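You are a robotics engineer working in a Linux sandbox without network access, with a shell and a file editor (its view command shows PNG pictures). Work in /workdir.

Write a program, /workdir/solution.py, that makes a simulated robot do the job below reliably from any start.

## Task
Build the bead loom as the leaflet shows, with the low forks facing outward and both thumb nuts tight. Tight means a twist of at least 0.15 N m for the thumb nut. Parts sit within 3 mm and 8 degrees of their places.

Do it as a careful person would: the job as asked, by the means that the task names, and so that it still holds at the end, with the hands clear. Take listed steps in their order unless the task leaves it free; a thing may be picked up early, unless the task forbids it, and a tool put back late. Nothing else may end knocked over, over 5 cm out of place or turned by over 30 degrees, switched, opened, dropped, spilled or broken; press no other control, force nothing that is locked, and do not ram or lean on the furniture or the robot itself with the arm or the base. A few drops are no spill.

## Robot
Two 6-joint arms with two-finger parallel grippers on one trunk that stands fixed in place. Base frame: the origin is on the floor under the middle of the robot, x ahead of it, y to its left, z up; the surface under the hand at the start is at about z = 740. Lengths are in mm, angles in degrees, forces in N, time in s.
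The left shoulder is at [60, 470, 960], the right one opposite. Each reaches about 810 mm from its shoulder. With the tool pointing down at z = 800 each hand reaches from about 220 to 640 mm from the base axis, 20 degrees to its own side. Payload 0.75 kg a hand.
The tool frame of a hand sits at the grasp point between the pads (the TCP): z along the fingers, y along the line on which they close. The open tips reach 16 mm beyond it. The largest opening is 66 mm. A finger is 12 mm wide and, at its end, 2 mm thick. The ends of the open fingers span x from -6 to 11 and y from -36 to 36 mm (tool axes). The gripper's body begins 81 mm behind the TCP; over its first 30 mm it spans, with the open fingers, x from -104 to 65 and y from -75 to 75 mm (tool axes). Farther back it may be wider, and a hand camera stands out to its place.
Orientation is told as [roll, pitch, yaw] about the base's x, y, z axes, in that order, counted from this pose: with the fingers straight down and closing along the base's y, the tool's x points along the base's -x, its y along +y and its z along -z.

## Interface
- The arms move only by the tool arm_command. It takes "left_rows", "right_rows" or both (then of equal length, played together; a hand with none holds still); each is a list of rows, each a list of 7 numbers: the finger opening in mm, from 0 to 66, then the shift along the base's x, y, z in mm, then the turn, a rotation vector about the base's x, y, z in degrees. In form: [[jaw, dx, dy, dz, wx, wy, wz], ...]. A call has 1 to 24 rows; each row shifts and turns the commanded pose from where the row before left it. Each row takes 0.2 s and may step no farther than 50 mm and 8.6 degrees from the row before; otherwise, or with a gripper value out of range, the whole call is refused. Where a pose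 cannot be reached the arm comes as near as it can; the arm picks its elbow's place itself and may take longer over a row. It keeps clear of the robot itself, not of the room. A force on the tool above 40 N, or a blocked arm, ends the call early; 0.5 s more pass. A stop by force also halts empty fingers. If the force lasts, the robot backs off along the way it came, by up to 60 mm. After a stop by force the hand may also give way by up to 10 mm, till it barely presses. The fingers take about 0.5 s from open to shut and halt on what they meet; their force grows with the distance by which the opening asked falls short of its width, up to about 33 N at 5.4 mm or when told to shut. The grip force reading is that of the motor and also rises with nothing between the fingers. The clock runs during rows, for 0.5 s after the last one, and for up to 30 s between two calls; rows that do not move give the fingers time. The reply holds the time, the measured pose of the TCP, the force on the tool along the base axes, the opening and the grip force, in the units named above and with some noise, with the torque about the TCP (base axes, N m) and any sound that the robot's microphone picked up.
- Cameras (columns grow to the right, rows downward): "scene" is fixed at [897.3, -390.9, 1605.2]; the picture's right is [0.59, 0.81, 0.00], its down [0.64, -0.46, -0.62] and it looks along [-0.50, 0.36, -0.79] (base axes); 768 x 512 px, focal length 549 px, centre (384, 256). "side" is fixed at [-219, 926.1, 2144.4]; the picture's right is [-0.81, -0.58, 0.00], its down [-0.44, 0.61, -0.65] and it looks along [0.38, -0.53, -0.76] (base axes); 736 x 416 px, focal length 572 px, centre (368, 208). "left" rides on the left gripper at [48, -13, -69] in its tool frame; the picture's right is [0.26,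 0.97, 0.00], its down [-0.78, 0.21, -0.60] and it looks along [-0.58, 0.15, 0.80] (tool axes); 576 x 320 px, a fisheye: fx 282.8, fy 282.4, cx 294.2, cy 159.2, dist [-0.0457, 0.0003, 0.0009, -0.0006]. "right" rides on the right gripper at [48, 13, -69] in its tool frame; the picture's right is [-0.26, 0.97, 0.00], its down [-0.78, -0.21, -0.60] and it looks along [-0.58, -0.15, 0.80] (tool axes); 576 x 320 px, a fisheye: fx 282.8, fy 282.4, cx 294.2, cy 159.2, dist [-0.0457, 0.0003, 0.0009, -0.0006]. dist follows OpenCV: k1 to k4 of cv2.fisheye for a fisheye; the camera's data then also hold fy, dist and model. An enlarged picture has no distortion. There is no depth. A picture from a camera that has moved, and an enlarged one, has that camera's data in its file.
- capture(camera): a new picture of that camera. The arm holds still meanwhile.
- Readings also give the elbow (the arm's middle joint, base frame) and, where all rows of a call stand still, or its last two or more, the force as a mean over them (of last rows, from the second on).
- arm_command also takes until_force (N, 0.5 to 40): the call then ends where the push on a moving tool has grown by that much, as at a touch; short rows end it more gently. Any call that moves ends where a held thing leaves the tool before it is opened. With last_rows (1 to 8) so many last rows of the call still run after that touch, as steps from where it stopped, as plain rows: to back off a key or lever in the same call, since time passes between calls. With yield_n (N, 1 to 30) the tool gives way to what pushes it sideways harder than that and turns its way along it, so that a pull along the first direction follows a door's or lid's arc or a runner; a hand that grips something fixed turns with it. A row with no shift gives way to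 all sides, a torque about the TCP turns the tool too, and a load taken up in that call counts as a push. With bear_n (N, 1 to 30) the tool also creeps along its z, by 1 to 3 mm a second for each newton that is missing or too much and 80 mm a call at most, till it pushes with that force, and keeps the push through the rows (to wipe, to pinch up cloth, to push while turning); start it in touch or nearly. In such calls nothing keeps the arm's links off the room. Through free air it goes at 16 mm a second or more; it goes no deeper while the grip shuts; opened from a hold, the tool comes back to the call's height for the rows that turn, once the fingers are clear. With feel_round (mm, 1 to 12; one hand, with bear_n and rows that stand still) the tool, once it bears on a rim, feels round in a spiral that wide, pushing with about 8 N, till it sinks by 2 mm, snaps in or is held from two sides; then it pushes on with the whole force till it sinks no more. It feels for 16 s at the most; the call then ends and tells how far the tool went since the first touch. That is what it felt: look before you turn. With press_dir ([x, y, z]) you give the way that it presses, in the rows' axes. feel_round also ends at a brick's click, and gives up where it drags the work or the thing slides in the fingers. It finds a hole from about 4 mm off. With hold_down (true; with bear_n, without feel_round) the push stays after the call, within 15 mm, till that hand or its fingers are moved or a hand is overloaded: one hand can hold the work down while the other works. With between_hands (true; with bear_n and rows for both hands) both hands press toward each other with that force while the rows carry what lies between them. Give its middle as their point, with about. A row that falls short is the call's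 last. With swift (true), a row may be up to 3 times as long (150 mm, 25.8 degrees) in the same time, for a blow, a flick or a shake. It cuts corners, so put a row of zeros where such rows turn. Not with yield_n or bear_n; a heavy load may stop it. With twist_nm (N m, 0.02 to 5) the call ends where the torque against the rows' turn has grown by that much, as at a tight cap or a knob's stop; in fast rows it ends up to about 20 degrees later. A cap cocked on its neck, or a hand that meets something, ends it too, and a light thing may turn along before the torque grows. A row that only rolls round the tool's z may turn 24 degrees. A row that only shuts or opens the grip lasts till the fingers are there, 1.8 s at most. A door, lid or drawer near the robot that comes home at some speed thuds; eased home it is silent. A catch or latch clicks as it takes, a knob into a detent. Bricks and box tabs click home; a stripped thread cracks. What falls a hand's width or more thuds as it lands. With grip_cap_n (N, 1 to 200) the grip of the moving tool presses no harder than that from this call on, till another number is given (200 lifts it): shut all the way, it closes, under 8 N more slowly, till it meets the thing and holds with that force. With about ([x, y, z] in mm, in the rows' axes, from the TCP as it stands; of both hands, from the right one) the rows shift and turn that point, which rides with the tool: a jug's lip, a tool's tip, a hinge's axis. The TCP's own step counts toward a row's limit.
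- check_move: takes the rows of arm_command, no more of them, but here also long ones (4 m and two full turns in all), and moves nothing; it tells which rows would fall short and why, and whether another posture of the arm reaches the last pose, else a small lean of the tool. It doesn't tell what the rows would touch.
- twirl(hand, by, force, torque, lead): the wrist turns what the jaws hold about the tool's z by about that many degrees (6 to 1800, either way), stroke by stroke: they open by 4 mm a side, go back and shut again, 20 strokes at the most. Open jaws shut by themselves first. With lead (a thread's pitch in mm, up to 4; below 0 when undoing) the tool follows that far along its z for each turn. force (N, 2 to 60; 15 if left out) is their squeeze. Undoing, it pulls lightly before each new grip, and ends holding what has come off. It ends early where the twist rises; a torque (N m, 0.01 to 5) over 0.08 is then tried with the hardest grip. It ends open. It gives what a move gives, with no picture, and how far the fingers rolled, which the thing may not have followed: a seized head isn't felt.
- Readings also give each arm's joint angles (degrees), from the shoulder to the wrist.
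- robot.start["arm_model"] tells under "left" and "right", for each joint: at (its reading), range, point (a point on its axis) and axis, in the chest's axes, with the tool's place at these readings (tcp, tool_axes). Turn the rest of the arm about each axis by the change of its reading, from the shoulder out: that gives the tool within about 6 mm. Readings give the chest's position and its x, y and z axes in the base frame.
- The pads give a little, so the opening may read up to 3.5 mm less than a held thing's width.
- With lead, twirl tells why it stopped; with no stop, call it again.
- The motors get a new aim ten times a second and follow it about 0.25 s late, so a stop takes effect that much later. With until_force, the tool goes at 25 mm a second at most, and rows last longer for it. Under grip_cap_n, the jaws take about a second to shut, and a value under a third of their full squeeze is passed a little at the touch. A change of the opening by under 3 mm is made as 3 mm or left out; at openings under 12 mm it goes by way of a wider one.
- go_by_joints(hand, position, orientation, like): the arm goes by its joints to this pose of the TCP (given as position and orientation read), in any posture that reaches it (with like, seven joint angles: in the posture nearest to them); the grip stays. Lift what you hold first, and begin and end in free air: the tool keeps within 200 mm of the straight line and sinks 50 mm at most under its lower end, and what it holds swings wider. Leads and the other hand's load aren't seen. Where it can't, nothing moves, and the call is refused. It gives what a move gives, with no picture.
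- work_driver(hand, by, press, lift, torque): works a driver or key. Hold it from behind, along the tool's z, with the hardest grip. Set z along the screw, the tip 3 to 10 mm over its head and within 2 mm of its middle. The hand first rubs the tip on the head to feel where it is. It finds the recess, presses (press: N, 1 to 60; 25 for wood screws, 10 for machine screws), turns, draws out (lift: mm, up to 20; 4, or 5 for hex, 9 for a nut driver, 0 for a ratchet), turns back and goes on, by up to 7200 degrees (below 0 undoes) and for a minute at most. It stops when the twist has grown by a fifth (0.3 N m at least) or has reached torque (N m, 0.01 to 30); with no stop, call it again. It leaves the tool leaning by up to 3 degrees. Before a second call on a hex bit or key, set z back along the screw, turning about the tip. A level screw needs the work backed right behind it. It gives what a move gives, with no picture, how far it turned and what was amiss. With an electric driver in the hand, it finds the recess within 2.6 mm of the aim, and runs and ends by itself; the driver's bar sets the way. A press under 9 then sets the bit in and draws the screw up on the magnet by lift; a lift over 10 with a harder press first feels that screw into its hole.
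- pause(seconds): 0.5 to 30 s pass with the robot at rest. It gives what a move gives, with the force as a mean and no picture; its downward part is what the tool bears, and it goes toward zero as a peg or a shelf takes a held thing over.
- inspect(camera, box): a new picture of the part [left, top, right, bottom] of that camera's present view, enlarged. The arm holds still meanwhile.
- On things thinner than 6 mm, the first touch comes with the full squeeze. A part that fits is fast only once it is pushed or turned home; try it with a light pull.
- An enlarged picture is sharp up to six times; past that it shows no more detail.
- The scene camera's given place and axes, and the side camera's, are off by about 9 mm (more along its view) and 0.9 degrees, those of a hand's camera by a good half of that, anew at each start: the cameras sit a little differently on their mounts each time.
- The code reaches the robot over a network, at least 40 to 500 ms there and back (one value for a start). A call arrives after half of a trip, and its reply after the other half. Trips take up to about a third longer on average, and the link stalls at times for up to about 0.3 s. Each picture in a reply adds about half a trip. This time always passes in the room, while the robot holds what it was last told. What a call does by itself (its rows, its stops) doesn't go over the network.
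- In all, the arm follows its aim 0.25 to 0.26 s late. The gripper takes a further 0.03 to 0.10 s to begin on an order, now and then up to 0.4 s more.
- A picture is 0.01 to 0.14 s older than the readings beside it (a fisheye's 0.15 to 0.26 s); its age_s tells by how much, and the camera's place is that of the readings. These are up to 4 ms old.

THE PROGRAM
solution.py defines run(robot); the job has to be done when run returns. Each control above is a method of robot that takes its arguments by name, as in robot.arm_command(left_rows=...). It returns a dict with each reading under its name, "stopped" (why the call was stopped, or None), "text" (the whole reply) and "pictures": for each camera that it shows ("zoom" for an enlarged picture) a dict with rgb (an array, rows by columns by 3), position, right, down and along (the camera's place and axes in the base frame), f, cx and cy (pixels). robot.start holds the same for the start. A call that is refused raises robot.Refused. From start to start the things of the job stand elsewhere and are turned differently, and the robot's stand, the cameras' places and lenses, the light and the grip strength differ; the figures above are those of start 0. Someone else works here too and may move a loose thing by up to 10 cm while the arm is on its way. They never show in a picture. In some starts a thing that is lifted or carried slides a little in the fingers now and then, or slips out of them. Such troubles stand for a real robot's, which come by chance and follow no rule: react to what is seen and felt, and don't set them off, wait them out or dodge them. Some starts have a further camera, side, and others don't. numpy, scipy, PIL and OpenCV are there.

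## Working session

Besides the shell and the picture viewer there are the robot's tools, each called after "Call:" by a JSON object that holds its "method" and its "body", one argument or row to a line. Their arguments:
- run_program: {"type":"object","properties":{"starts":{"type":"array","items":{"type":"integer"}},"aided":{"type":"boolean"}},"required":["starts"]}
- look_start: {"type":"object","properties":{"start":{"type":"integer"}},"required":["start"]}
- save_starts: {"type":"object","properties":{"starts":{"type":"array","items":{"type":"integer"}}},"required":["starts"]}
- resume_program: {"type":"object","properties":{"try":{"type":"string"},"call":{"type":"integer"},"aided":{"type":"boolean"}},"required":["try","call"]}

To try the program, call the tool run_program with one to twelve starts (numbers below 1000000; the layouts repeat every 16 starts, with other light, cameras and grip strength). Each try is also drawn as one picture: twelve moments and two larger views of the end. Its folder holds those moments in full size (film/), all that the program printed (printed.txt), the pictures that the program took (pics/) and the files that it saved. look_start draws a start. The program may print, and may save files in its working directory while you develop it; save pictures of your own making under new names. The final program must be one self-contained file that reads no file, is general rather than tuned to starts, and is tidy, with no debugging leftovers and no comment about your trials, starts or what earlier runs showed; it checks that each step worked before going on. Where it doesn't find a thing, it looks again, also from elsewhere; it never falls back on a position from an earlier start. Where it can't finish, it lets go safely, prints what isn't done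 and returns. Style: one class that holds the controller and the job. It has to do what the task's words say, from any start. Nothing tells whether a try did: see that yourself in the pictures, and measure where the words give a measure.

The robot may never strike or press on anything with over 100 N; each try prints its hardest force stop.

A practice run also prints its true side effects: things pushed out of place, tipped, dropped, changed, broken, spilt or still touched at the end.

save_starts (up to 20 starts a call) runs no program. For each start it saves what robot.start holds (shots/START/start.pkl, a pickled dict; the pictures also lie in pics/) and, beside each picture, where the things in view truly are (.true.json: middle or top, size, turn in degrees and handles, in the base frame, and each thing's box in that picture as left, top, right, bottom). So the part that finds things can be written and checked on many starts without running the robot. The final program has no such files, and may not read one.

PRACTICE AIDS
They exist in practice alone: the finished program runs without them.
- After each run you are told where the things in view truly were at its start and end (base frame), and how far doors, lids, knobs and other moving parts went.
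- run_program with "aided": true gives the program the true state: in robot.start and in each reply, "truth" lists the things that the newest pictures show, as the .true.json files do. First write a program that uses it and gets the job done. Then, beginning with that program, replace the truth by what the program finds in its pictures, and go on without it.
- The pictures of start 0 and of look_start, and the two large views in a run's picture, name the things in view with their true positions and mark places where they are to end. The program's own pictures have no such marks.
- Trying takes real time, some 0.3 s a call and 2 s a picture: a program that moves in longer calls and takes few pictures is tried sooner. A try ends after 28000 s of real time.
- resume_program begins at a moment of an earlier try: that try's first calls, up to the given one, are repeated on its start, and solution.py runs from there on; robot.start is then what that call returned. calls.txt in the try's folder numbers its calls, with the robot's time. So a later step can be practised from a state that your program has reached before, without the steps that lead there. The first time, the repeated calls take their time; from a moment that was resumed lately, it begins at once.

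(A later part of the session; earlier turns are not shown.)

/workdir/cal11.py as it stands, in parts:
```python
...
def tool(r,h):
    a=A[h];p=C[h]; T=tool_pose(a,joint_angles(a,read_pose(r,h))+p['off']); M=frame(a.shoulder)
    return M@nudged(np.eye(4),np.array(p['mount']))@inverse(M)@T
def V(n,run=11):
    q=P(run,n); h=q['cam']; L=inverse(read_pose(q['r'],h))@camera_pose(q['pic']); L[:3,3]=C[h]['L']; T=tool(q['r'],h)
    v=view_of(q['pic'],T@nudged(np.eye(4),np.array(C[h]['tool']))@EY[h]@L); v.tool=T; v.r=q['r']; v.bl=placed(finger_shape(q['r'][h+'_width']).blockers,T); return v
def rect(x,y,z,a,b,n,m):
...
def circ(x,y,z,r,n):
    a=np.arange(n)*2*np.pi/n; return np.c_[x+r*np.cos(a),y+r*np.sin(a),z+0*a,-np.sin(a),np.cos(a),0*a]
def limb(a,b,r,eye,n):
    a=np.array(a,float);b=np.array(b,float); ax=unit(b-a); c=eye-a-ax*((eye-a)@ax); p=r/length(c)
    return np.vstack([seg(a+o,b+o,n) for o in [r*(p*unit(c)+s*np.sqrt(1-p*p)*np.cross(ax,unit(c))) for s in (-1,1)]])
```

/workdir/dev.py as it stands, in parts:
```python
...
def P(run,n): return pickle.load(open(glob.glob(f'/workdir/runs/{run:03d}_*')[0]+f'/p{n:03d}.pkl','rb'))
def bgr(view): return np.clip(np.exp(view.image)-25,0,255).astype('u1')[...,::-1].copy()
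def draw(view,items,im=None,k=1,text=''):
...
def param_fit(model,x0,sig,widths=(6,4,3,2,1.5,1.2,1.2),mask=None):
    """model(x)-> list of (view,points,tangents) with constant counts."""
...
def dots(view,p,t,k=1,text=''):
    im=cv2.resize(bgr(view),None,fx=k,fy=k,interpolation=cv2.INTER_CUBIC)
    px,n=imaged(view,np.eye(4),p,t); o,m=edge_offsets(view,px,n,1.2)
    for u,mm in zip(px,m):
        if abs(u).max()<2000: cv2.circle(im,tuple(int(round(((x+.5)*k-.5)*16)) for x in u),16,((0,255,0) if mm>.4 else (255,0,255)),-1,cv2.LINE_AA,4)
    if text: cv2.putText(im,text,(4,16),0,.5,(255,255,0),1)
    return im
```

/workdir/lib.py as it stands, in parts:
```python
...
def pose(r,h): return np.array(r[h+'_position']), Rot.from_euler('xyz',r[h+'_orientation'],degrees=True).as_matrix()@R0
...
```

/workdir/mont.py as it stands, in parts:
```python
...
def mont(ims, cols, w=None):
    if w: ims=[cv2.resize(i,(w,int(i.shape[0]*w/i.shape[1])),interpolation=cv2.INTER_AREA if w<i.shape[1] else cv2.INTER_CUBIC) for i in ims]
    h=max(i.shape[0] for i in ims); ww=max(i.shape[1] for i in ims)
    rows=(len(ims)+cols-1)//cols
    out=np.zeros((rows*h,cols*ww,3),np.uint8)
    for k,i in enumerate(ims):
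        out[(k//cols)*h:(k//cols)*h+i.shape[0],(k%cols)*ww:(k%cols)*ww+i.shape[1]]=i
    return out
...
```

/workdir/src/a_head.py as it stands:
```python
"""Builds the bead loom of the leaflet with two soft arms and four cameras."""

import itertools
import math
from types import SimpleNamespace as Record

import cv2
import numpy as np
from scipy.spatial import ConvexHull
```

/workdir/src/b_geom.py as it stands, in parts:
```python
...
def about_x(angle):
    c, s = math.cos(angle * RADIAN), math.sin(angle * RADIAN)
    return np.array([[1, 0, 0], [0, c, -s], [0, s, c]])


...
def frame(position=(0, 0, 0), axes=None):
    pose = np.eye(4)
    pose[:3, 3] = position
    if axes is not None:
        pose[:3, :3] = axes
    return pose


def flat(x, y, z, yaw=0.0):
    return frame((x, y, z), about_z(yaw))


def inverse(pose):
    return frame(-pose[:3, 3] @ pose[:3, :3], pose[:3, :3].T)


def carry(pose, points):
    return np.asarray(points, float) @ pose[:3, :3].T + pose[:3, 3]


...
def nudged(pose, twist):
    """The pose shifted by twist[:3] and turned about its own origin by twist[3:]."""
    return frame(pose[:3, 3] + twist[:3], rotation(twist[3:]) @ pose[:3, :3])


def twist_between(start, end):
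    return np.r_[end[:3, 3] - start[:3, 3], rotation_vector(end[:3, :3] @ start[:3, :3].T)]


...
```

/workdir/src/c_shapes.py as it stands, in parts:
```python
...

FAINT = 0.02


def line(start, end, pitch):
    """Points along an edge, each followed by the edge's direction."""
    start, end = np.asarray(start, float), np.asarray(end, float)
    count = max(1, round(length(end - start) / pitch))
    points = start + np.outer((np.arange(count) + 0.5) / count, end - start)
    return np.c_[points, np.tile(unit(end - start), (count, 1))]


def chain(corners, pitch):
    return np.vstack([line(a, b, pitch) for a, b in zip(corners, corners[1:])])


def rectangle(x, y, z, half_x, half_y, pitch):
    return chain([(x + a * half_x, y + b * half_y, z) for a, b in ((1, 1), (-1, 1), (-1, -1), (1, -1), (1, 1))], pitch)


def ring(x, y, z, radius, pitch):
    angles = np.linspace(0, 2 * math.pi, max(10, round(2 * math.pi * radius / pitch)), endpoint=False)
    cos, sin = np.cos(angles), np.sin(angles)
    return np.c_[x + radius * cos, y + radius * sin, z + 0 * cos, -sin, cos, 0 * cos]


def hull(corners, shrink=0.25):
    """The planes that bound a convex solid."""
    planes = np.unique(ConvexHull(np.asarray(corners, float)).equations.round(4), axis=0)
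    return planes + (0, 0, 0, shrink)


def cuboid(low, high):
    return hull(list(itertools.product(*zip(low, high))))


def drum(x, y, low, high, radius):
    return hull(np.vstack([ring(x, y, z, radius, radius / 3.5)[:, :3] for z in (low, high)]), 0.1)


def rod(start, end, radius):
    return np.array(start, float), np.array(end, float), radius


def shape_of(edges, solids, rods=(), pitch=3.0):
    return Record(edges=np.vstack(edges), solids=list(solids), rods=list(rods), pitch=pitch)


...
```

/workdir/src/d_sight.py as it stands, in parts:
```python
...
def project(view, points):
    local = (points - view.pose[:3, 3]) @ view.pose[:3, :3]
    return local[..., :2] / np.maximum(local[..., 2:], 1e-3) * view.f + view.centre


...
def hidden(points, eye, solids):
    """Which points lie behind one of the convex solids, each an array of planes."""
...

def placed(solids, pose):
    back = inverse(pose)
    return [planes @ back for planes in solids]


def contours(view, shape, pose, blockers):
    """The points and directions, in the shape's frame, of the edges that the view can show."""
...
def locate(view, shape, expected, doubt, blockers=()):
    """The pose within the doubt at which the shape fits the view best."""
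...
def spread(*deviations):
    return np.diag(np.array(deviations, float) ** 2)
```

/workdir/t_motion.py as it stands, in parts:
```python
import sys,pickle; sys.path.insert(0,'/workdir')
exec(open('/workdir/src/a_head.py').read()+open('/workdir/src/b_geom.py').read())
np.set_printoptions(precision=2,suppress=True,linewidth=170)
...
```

View /workdir/v/a.png

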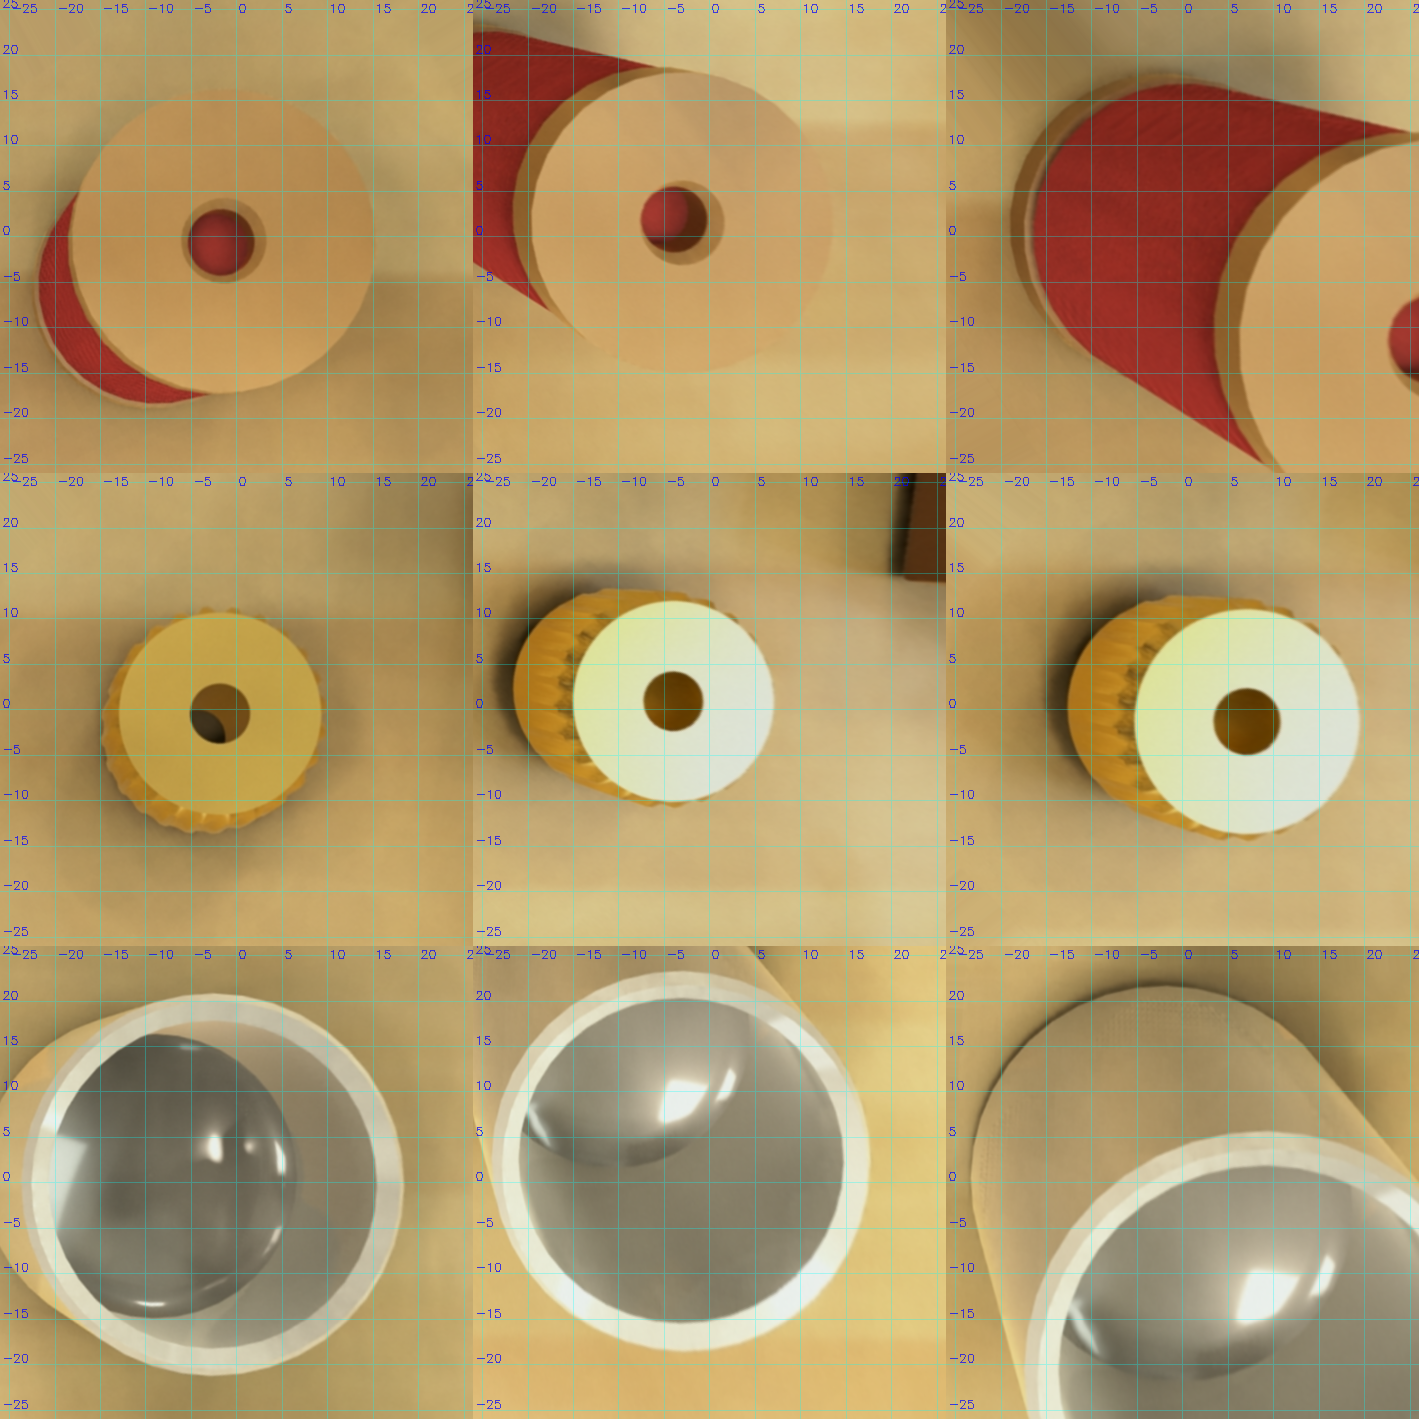

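View /workdir/v/b.png

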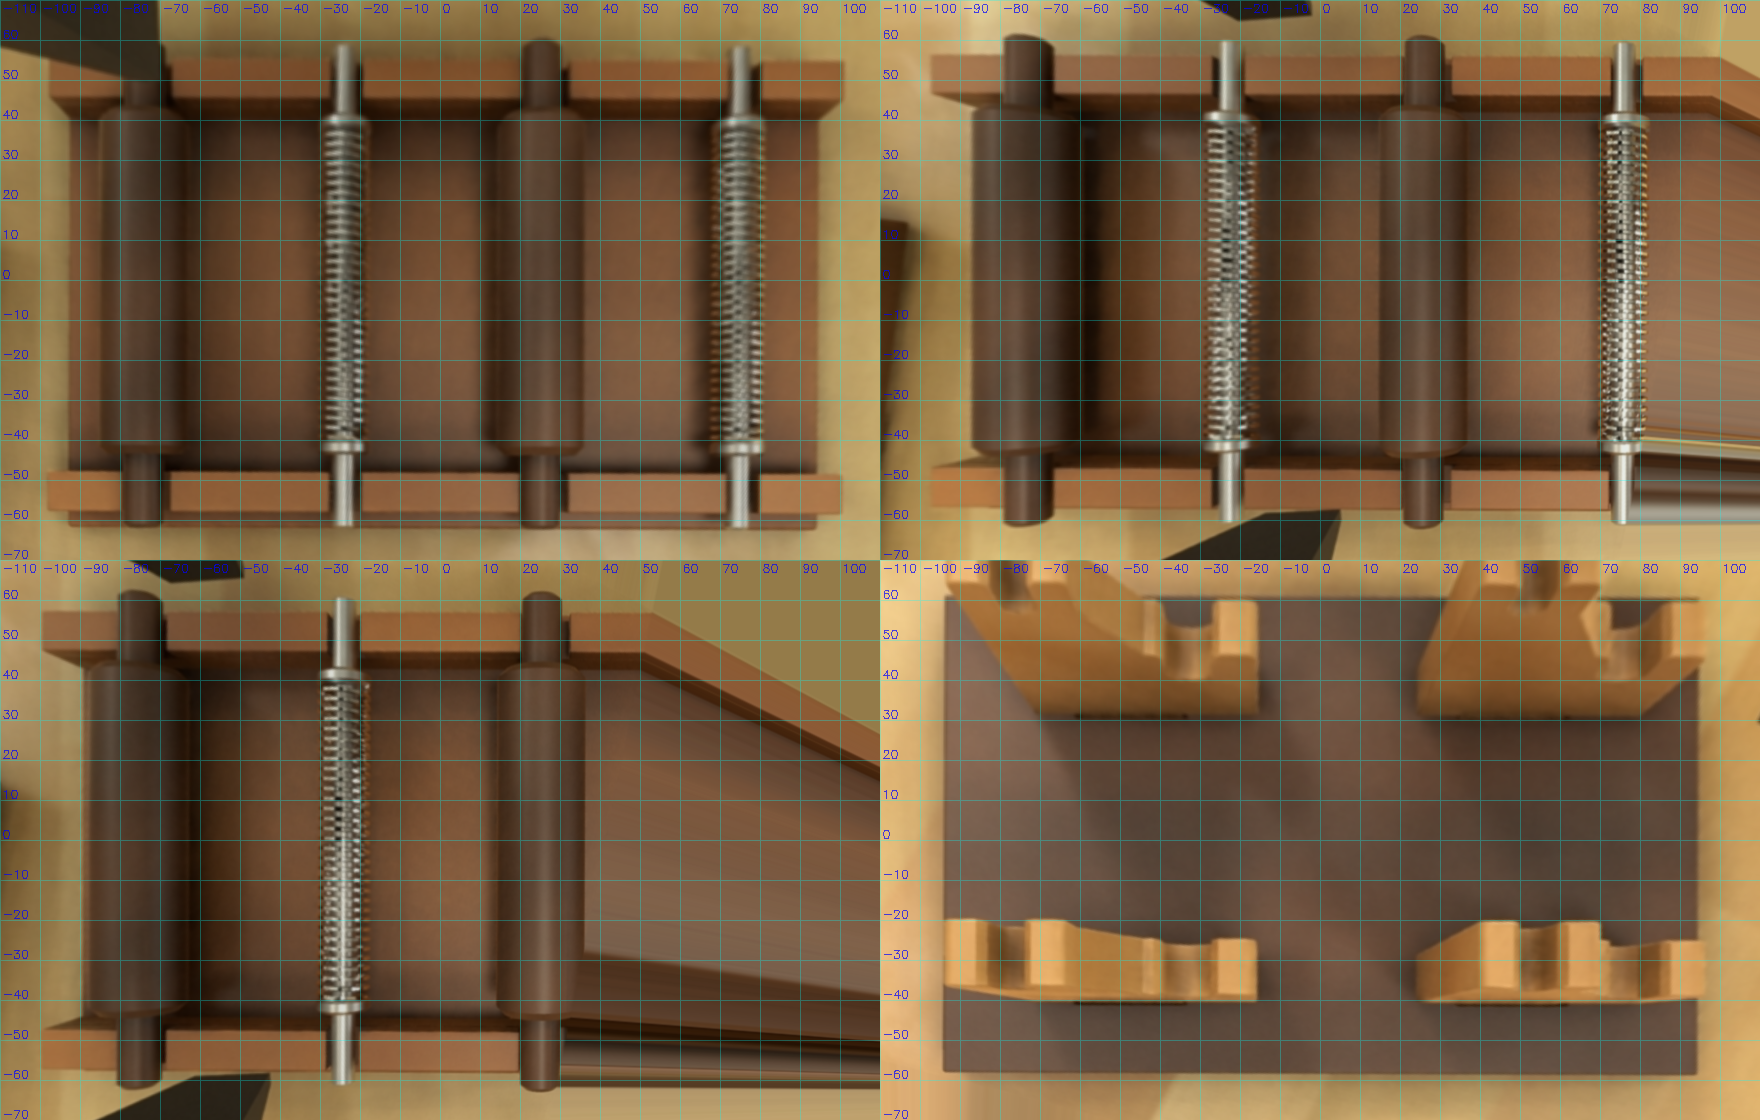

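```bash
cd /workdir; cat > t_p3.py <<'E'
from cal11 import *
ims=[]
def turned(ns,xys,rings,limbs,g0,sig,solid):
    vs=[V(n) for n in ns]; k=len(g0)
    def model(x):
        g=x[:k]; out=[]
        for i,v in enumerate(vs):
            T=nudged(flat(*xys[i],740),np.r_[x[k+3*i:][:3],0,0,0]); eye=carry(inverse(T),v.pose[:3,3])
            E=np.vstack([circ(0,0,z,r,n) for r,z,n in rings(g)]+[limb((0,0,a),(0,0,b),r,eye,12) for r,a,b in limbs(g)])
            out.append((v,carry(T,E[:,:3]),E[:,3:]))
        return out
    mask=lambda i,x,v,p:~hidden(p,v.pose[:3,3],placed(solid,nudged(flat(*xys[i],740),np.r_[x[k+3*i:][:3],0,0,0])))
    x=param_fit(model,np.r_[g0,np.zeros(3*len(ns))],np.r_[sig,[2,2,.5]*len(ns)],mask=mask,widths=(3,2.5,2,1.5,1.2,1.2)); print(x[:k].round(2).tolist(),x[k:])
    for i,(v,p,t) in enumerate(model(x)): m=mask(i,x,v,p); ims.append(dots(v,p[m],t[m]))
turned((32,33),[(339.4,-236.5),(338,-234.4)],lambda g:[(g[0],g[1],60),(g[0],g[2],60),(g[3],g[1],20),(g[4],g[5],20),(g[6],g[7],60),(g[0],0,60)],lambda g:[(g[6],5,31)],[16.8,36,33,4.7,3.65,35,16.1,3],[1,.01,1,1,1,1,1,1],[drum(0,0,0,36,15.8),drum(0,0,33,36,16.6)])
turned((34,35),[(308.2,-163.5),(306,-162.1)],lambda g:[(g[0],g[1],50),(g[2],g[1],20),(g[3],g[4],50)],lambda g:[(g[5],3,10)],[11.1,13,3.3,11.5,0.5,11.7],[1,.01,1,1,1,1],[drum(0,0,0.5,12,11.4),drum(0,0,11,13,11)])
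turned((36,37),[(345.3,-462.2),(344.8,-459.6)],lambda g:[(g[0],g[1],70),(g[2],g[3],70),(g[4],g[5],70)],lambda g:[(g[6],3,25)],[21.2,27.5,17.9,28,21.2,0.5,21.3],[1,1,1,.01,1,1,1],[drum(0,0,0.5,27.4,21.1)])
cv2.imwrite('v/a.png',mont(ims,3))
E
python3 t_p3.py
```

```text
rms 0.5717361840428176 merit 0.44160836065487447
[16.85, 35.99, 32.91, 4.72, 3.65, 35.0, 16.31, 2.31] [ 0.62  0.35 -1.47  1.6  -0.74 -1.83]
rms 0.4041907087725891 merit 0.6569519314709084
[11.09, 13.0, 3.25, 11.29, 0.64, 11.91] [-0.16  0.    0.37  0.37 -0.07 -0.47]
rms 0.34187109280948863 merit 0.6398518827712019
[20.94, 28.03, 17.92, 28.0, 20.59, -0.96, 20.91] [-0.15  0.03  0.51  0.29 -0.43 -0.59]
```

View /workdir/v/a.png

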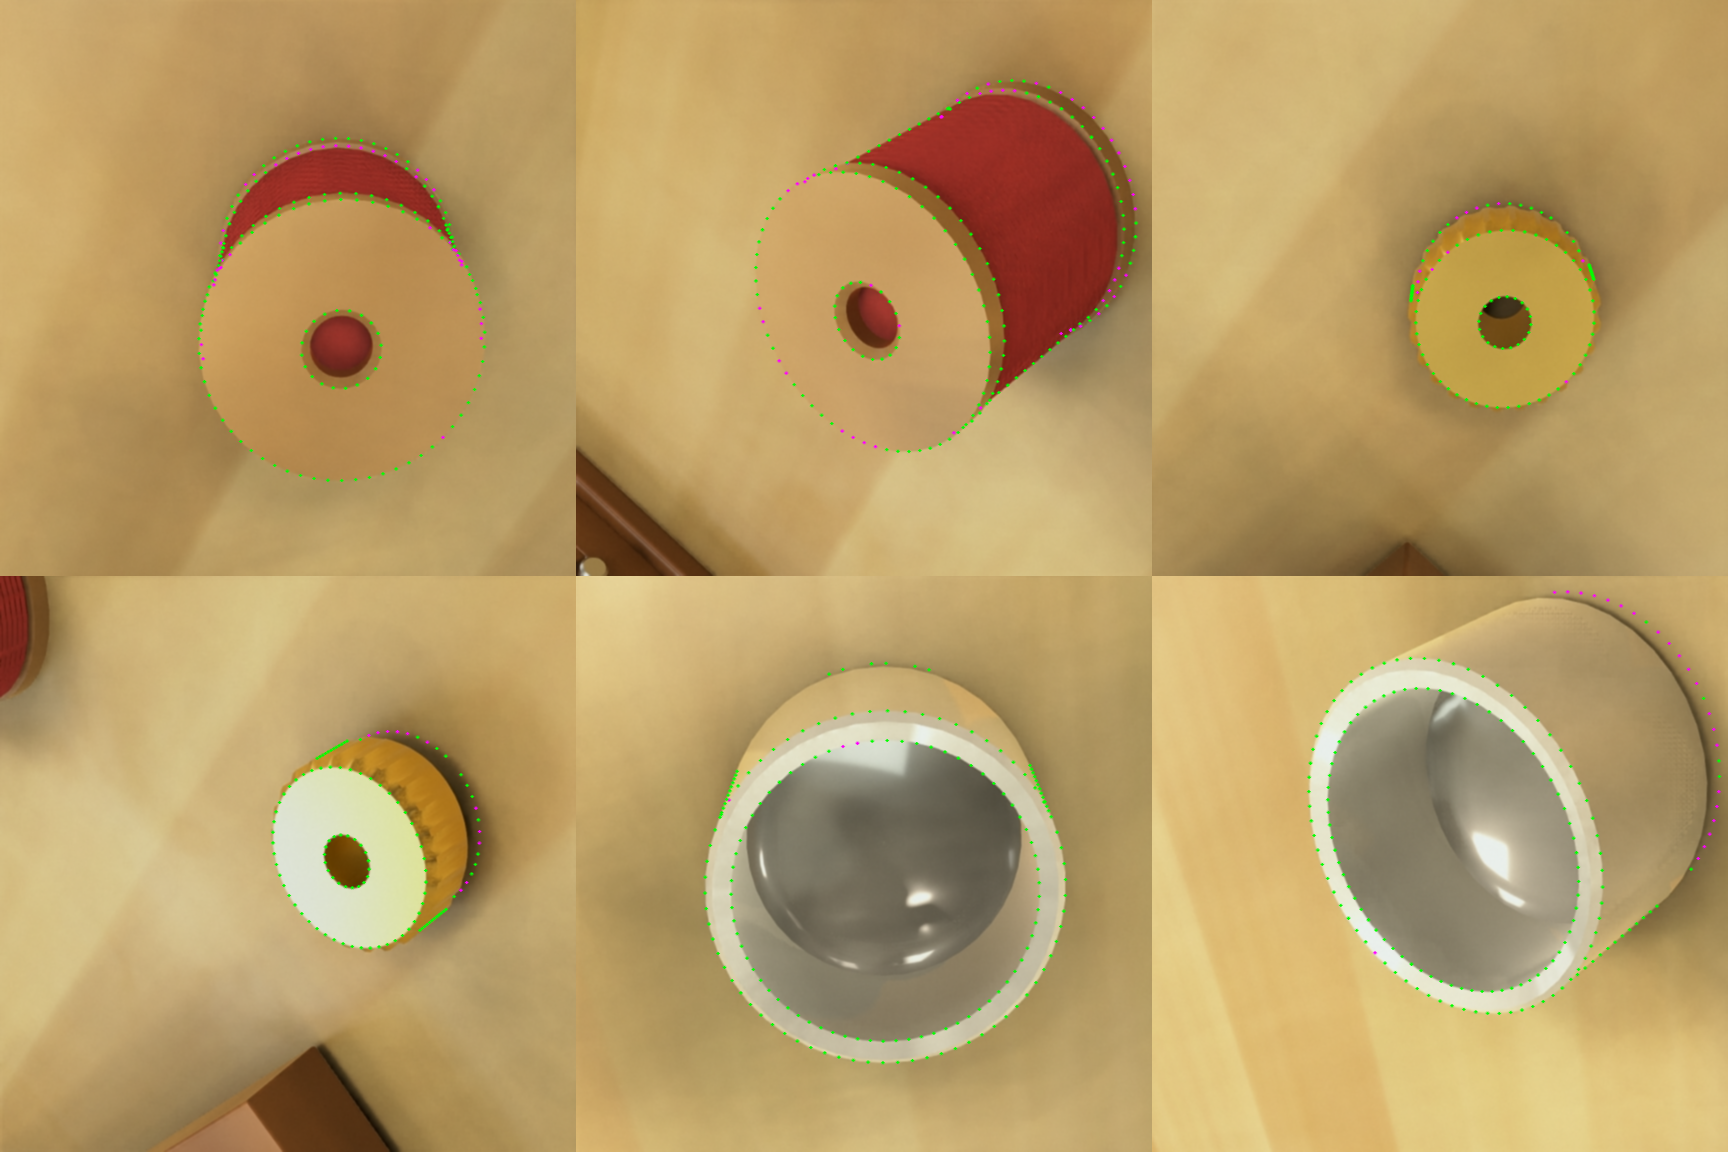

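```bash
cd /workdir; python3 - <<'E'
s=open('src/c_shapes.py').read()
s=s[:s.index('def shape_of')]
s=s.replace('''FAINT = 0.02

''','''TABLE = 740.0
PLATE = 18.0
STUD_TOP = 67.0
STUDS = {"teal": (-68, -62), "red": (-2, -62)}
RECESS = (66, -60)
RECESS_DEPTH = 4.0
MORTISES = [(122, 80), (122, -20), (-122, 80), (-122, -20)]
SOCKETS = [(48, 36), (48, -36), (-48, 36), (-48, -36)]
TENON = 13.0
SPOOL_HEIGHT = 35.5
LOW_FORK = (16.6, 30.7)
HIGH_FORK = (-13.3, 66.5)

''')
s+='''def bulk(x, y, low, high, half_x, half_y, radius=0.0):
    """A box with rounded upright edges that the hand has to keep clear of."""
    return x, y, (low + high) / 2, half_x, half_y, (high - low) / 2, radius


def shape_of(edges, solids, bulks=(), rods=(), pitch=2.0):
    return Record(edges=np.vstack(edges), solids=list(solids), bulks=np.array(bulks, float), rods=list(rods), pitch=pitch)


def base_shape():
    edges = [rectangle(0, 0, PLATE, 160, 95, 6), ring(*RECESS, PLATE, 22.1, 4)]
    edges += [rectangle(x, y, PLATE, 13.25, 6.25, 3) for x, y in MORTISES]
    studs = STUDS.values()
    return shape_of(edges, [cuboid((-160, -95, 0), (160, 95, PLATE))] + [drum(x, y, PLATE, STUD_TOP, 2.7) for x, y in studs],
                    [bulk(0, 0, 0, PLATE, 160, 95)] + [bulk(x, y, PLATE, STUD_TOP, 0, 0, 3) for x, y in studs],
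                    [rod((x, y, PLATE + 4), (x, y, STUD_TOP - 2), 2.85) for x, y in studs], 4)


def block_shape():
    edges = [rectangle(0, 0, PLATE, 95, 60, 5), rectangle(0, 0, 0, 95, 60, 7)]
    return shape_of(edges, [cuboid((-95, -60, 0), (95, 60, PLATE))], [bulk(0, 0, 0, PLATE, 95, 60)])


def cradle_shape():
    spans = ((-100, -81.2), (-68.8, -29), (-21, 18.8), (31.2, 71), (79, 100))
    edges = [rectangle((a + b) / 2, y, 22, (b - a) / 2, 5, 5) for a, b in spans for y in (-52, 52)]
    edges += [line((x, -47, 6), (x, 47, 6), 5) for x in (-100, 100)] + [line((-100, y, 0), (100, y, 0), 7) for y in (-62, 62)]
    solids = [cuboid((-100, -62, 0), (100, 62, 6))] + [cuboid((-100, y - 5, 0), (100, y + 5, 20)) for y in (-52, 52)]
    return shape_of(edges, solids, [bulk(0, 0, 0, 6, 100, 62)] + [bulk(0, y, 0, 22, 100, 5) for y in (-52, 52)])


def spool_shape():
    top = SPOOL_HEIGHT
    circles = ((top, 16.7), (top - 3, 16.7), (top, 4.7), (3, 16.1), (0, 16.7))
    edges = [ring(0, 0, z, radius, 2) for z, radius in circles] + [ring(0, 0, top - 1, 3.6, 1.5)]
    solids = [drum(0, 0, 0, top - 1.2, 15.9), drum(0, 0, top - 3, top - 1.2, 16.6), drum(0, 0, 0, 3, 16.6)]
    return shape_of(edges, solids, [bulk(0, 0, 0, top, 0, 0, 17)], [rod((0, 0, 4), (0, 0, top - 4), 16.1)], 1.5)


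def nut_shape():
    edges = [ring(0, 0, 13, 11.1, 1.5), ring(0, 0, 13, 3.25, 1), ring(0, 0, 4, 11.6, 2)]
    return shape_of(edges, [drum(0, 0, 4, 11.5, 11.5), drum(0, 0, 4, 13, 11)], [bulk(0, 0, 0, 13, 0, 0, 12)],
                    [rod((0, 0, 5), (0, 0, 11), 11.9)], 1.5)


def cup_shape():
    edges = [ring(0, 0, 28, 21, 2), ring(0, 0, 28, 17.95, 2), ring(0, 0, 1.2, 21, 3)]
    return shape_of(edges, [drum(0, 0, 1, 28, 20.9)], [bulk(0, 0, 0, 28, 0, 0, 21.5)], [rod((0, 0, 3), (0, 0, 26), 21)])


def upright_shape():
    """Its origin is at the root of the tenon, and its x points to the low fork."""
    runs = [[(-24, 0), (-24, 75.5)], [(-22, 77.3), (-18.6, 77.3)], [(-16.6, 75), (-16.6, 67)], [(-10, 67), (-10, 75)],
            [(-8, 77.3), (-4, 77.3)], [(-2, 75.5), (-2, 64.5), (8, 41.5)], [(11.3, 39), (11.3, 31)],
            [(12.9, 27.2), (16.6, 25.7), (20.3, 27.2)], [(22, 31), (22, 39)], [(24, 41.3), (29.5, 41.3)],
            [(32, 38.5), (32, 0), (13, 0)], [(-13, 0), (-24, 0)], [(13, -1), (13, -12)], [(12, -13), (-12, -13)],
            [(-13, -12), (-13, -1)]]
    edges = [chain([(x, y, z) for x, z in run], 2.5) for run in runs for y in (-6, 6)]
    crossings = ((-24, 0), (32, 0), (-23.4, 76.8), (-2.6, 76.8), (31.2, 40.4), (23.5, 41.3), (-18.3, 77.3), (-8.3, 77.3),
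                 (12.5, -12.5), (-12.5, -12.5))
    edges += [line((x, -5, z), (x, 5, z), 2) for x, z in crossings]
    pieces = ([(-24, 0), (32, 0), (32, 25.7), (-24, 25.7)], [(-24, 20), (11.3, 20), (11.3, 34), (-2, 64), (-24, 64)],
              [(22, 20), (32, 20), (32, 39), (29.5, 41), (24, 41), (22, 39)], [(-13, -13), (13, -13), (13, 5), (-13, 5)],
              [(-24, 60), (-16.6, 60), (-16.6, 75), (-18.6, 77), (-22, 77), (-24, 75)],
              [(-10, 60), (-2, 60), (-2, 75), (-4, 77), (-8, 77), (-10, 75)])
    solids = [hull([(x, y, z) for x, z in piece for y in (-6, 6)]) for piece in pieces]
    return shape_of(edges, solids, [bulk(4, 0, -TENON, 42, 28, 6), bulk(-11, 0, 42, 78, 13, 6)])


def shaft_shape(radius, half, pin):
    """A roller or a spring bar along y: a body between two pins."""
    lay = frame(axes=about_x(90))
    circles = [ring(0, 0, side * z, size, 1.5) for side in (-1, 1) for z, size in ((half, radius - 0.5), (60.5, pin))]
    rods = [rod((0, 1 - half, 0), (0, half - 1, 0), radius)] + [rod((0, side * (half + 2), 0), (0, side * 60, 0), pin)
                                                                for side in (-1, 1)]
    solids = placed([drum(0, 0, -half, half, radius - 0.6), drum(0, 0, -60.5, 60.5, pin - 0.1)], lay)
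    return shape_of([moved_edges(edges, lay) for edges in circles], solids,
                    [bulk(0, 0, -radius, radius, radius, half), bulk(0, 0, -pin, pin, pin, 61)], rods)


def moved_edges(edges, pose):
    return np.c_[carry(pose, edges[:, :3]), edges[:, 3:] @ pose[:3, :3].T]


def placed(solids, pose):
    back = inverse(pose)
    return [planes @ back for planes in solids]


def assembly(members):
    """One shape made of (shape, pose) pairs."""
    return shape_of([moved_edges(shape.edges, pose) for shape, pose in members],
                    [solid for shape, pose in members for solid in placed(shape.solids, pose)],
                    rods=[(*carry(pose, (a, b)), radius) for shape, pose in members for a, b, radius in shape.rods], pitch=3)


FINGER_SECTIONS = ((16, -2.1, 7.8, 0, 1.5), (-40, -23, 19, 5.7, 25), (-50, -27, 30, 7, 27), (-62, -27, 30, 7, 27),
                   (-85, -20, 20, 7, 27))
HAND_BOXES = (((-24, -76, -112), (24, 76, -81)), ((-32, -32, -200), (30, 32, -112)), ((-104, -23, -135), (-50, 23, -84)),
              ((-60, -23, -150), (-20, 23, -115)))


def finger_corners(opening, side):
    """Per cross-section of a finger, from the tip back, its four corners in the tool frame."""
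    return np.array([[(x, side * (y + opening / 2), z) for x, y in ((x0, y0), (x1, y0), (x1, y1), (x0, y1))]
                     for z, x0, x1, y0, y1 in FINGER_SECTIONS])


def finger_shape(opening):
    """The straight edges that the fingers show to their own camera."""
    runs = (((8, 1.5, 16), (13.8, 14.3, -13)), ((6.2, 0, 16.2), (-1.2, -0.1, 15.8)), ((-2.1, 0, 15), (-25.4, 6.5, -48)))
    return shape_of([line(*[(x, side * (y + opening / 2), z) for x, y, z in run], 1.2) for run in runs for side in (-1, 1)], [])


@functools.lru_cache(maxsize=None)
def hand_solids(opening):
    fingers = [finger_corners(opening, side) for side in (-1, 1)]
    return ([hull(part.reshape(-1, 3), -0.7) for finger in fingers for part in (finger[:2], finger[1:])]
            + [cuboid(*box) for box in HAND_BOXES])


@functools.lru_cache(maxsize=None)
def hand_points(opening, side):
    """Points all over the fingers, the gripper's body and its camera, in the tool frame."""
    points = [chain(corners, 7)[:, :3] for finger in (-1, 1) for corners in finger_corners(opening, finger).swapaxes(0, 1)]
    points += [finger_corners(opening, finger)[0] for finger in (-1, 1)]
    for low, high in HAND_BOXES + (((40, 13 * side - 13, -96), (66, 13 * side + 13, -66)),):
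        grid = np.array(list(itertools.product(*[np.linspace(a, b, round((b - a) / 16) + 1) for a, b in zip(low, high)])))
        points.append(grid[((grid == low) | (grid == high)).any(1)])
    return np.vstack(points)
'''
open('src/c_shapes.py','w').write(s)
s=open('src/d_sight.py').read()
s=s.replace('''def placed(solids, pose):
    back = inverse(pose)
    return [planes @ back for planes in solids]


''','').replace('''seeing

''','''seeing

FAINT = 0.02


''',1)
open('src/d_sight.py','w').write(s)
s=open('src/a_head.py').read(); open('src/a_head.py','w').write(s.replace('import itertools','import functools\nimport itertools'))
s=open('cal11.py').read(); open('cal11.py','w').write(s.replace("finger_shape(q['r'][h+'_width']).blockers","hand_solids(round(q['r'][h+'_width']))"))
E
cat > t_p4.py <<'E'
from cal11 import *
ims=[]; print(len(hand_points(12,-1)))
for n in (81,82,83):
    v=V(n); T=tool(v.r,'left'); im=bgr(v); im=((im/255.)**.6*255).astype('u1')
    for u in project(v,carry(T,hand_points(12,-1))): cv2.circle(im,(int(u[0]),int(u[1])),1,(0,255,0),-1)
    ims.append(im)
U=upright_shape(); S=spread(3,3,2,2,2,2)
def show(n,sh,T,S=S,bl=()):
    v=V(n); f=locate(v,sh,T,S,v.bl+list(bl)); print(n,round(f.score,2),f.count,twist_between(T,f.pose)); ims.append(draw(v,[(sh,f.pose,v.bl+list(bl))],text=str(n))); return f.pose
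Bk=flat(509,336,740,-61); U0=Bk@flat(-48,-36,18)
Bs=block_shape(); bl=placed(Bs.solids,Bk)
a=show(74,U,U0,bl=bl); b=show(76,U,U0,bl=bl); q=P(11,76); H=inverse(tool(q['r'],'left'))@b; print(H)
for n in (77,79):
    T=tool(P(11,n)['r'],'left'); c=show(n,U,T@H,bl=placed(hand_solids(11),T)); print(twist_between(H,inverse(T)@c))
show(75,assembly([(Bs,np.eye(4))]+[(U,flat(x,y,18)) for x,y in SOCKETS]),Bk)
R=shaft_shape(10.8,43,5); Ba=shaft_shape(6,42.5,2.5); Cr=assembly([(cradle_shape(),np.eye(4)),(R,flat(-75,0,21)),(Ba,flat(-25,0,19)),(R,flat(25,0,21)),(Ba,flat(75,0,19))])
for n in (38,39,42): show(n,Cr,flat(518,-298,740,-90))
cv2.imwrite('v/a.png',mont(ims[:6],3));cv2.imwrite('v/b.png',mont(ims[6:],3))
E
python3 t_p4.py
```

```text
498
74 0.7 142 [ 1.25  0.24 -1.22 -0.59  0.49 -1.63]
76 0.79 114 [ 2.25  0.33 -1.23  0.77 -0.65 -1.11]
[[-1.   -0.   -0.03  8.24]
 [-0.    1.   -0.   -0.16]
 [ 0.03 -0.   -1.   44.61]
 [ 0.    0.    0.    1.  ]]
77 0.72 117 [-0.6  -0.11  0.3  -0.24  0.07 -0.05]
[ 0.3  -0.53 -0.31  0.21 -0.14  0.04]
79 0.78 134 [-0.44 -0.34  0.18  0.36 -0.26  0.73]
[ 0.48 -0.26 -0.18 -0.32 -0.32 -0.73]
75 0.78 803 [ 1.57  0.53 -1.34  0.08  0.08 -0.19]
38 0.57 637 [-0.48 -0.56 -2.   -0.38 -0.24 -0.24]
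39 0.55 494 [ 0.55 -0.54 -1.67 -0.59 -0.18 -0.55]
42 0.59 757 [-1.22 -0.71 -1.7  -0.96  0.85 -0.29]
```

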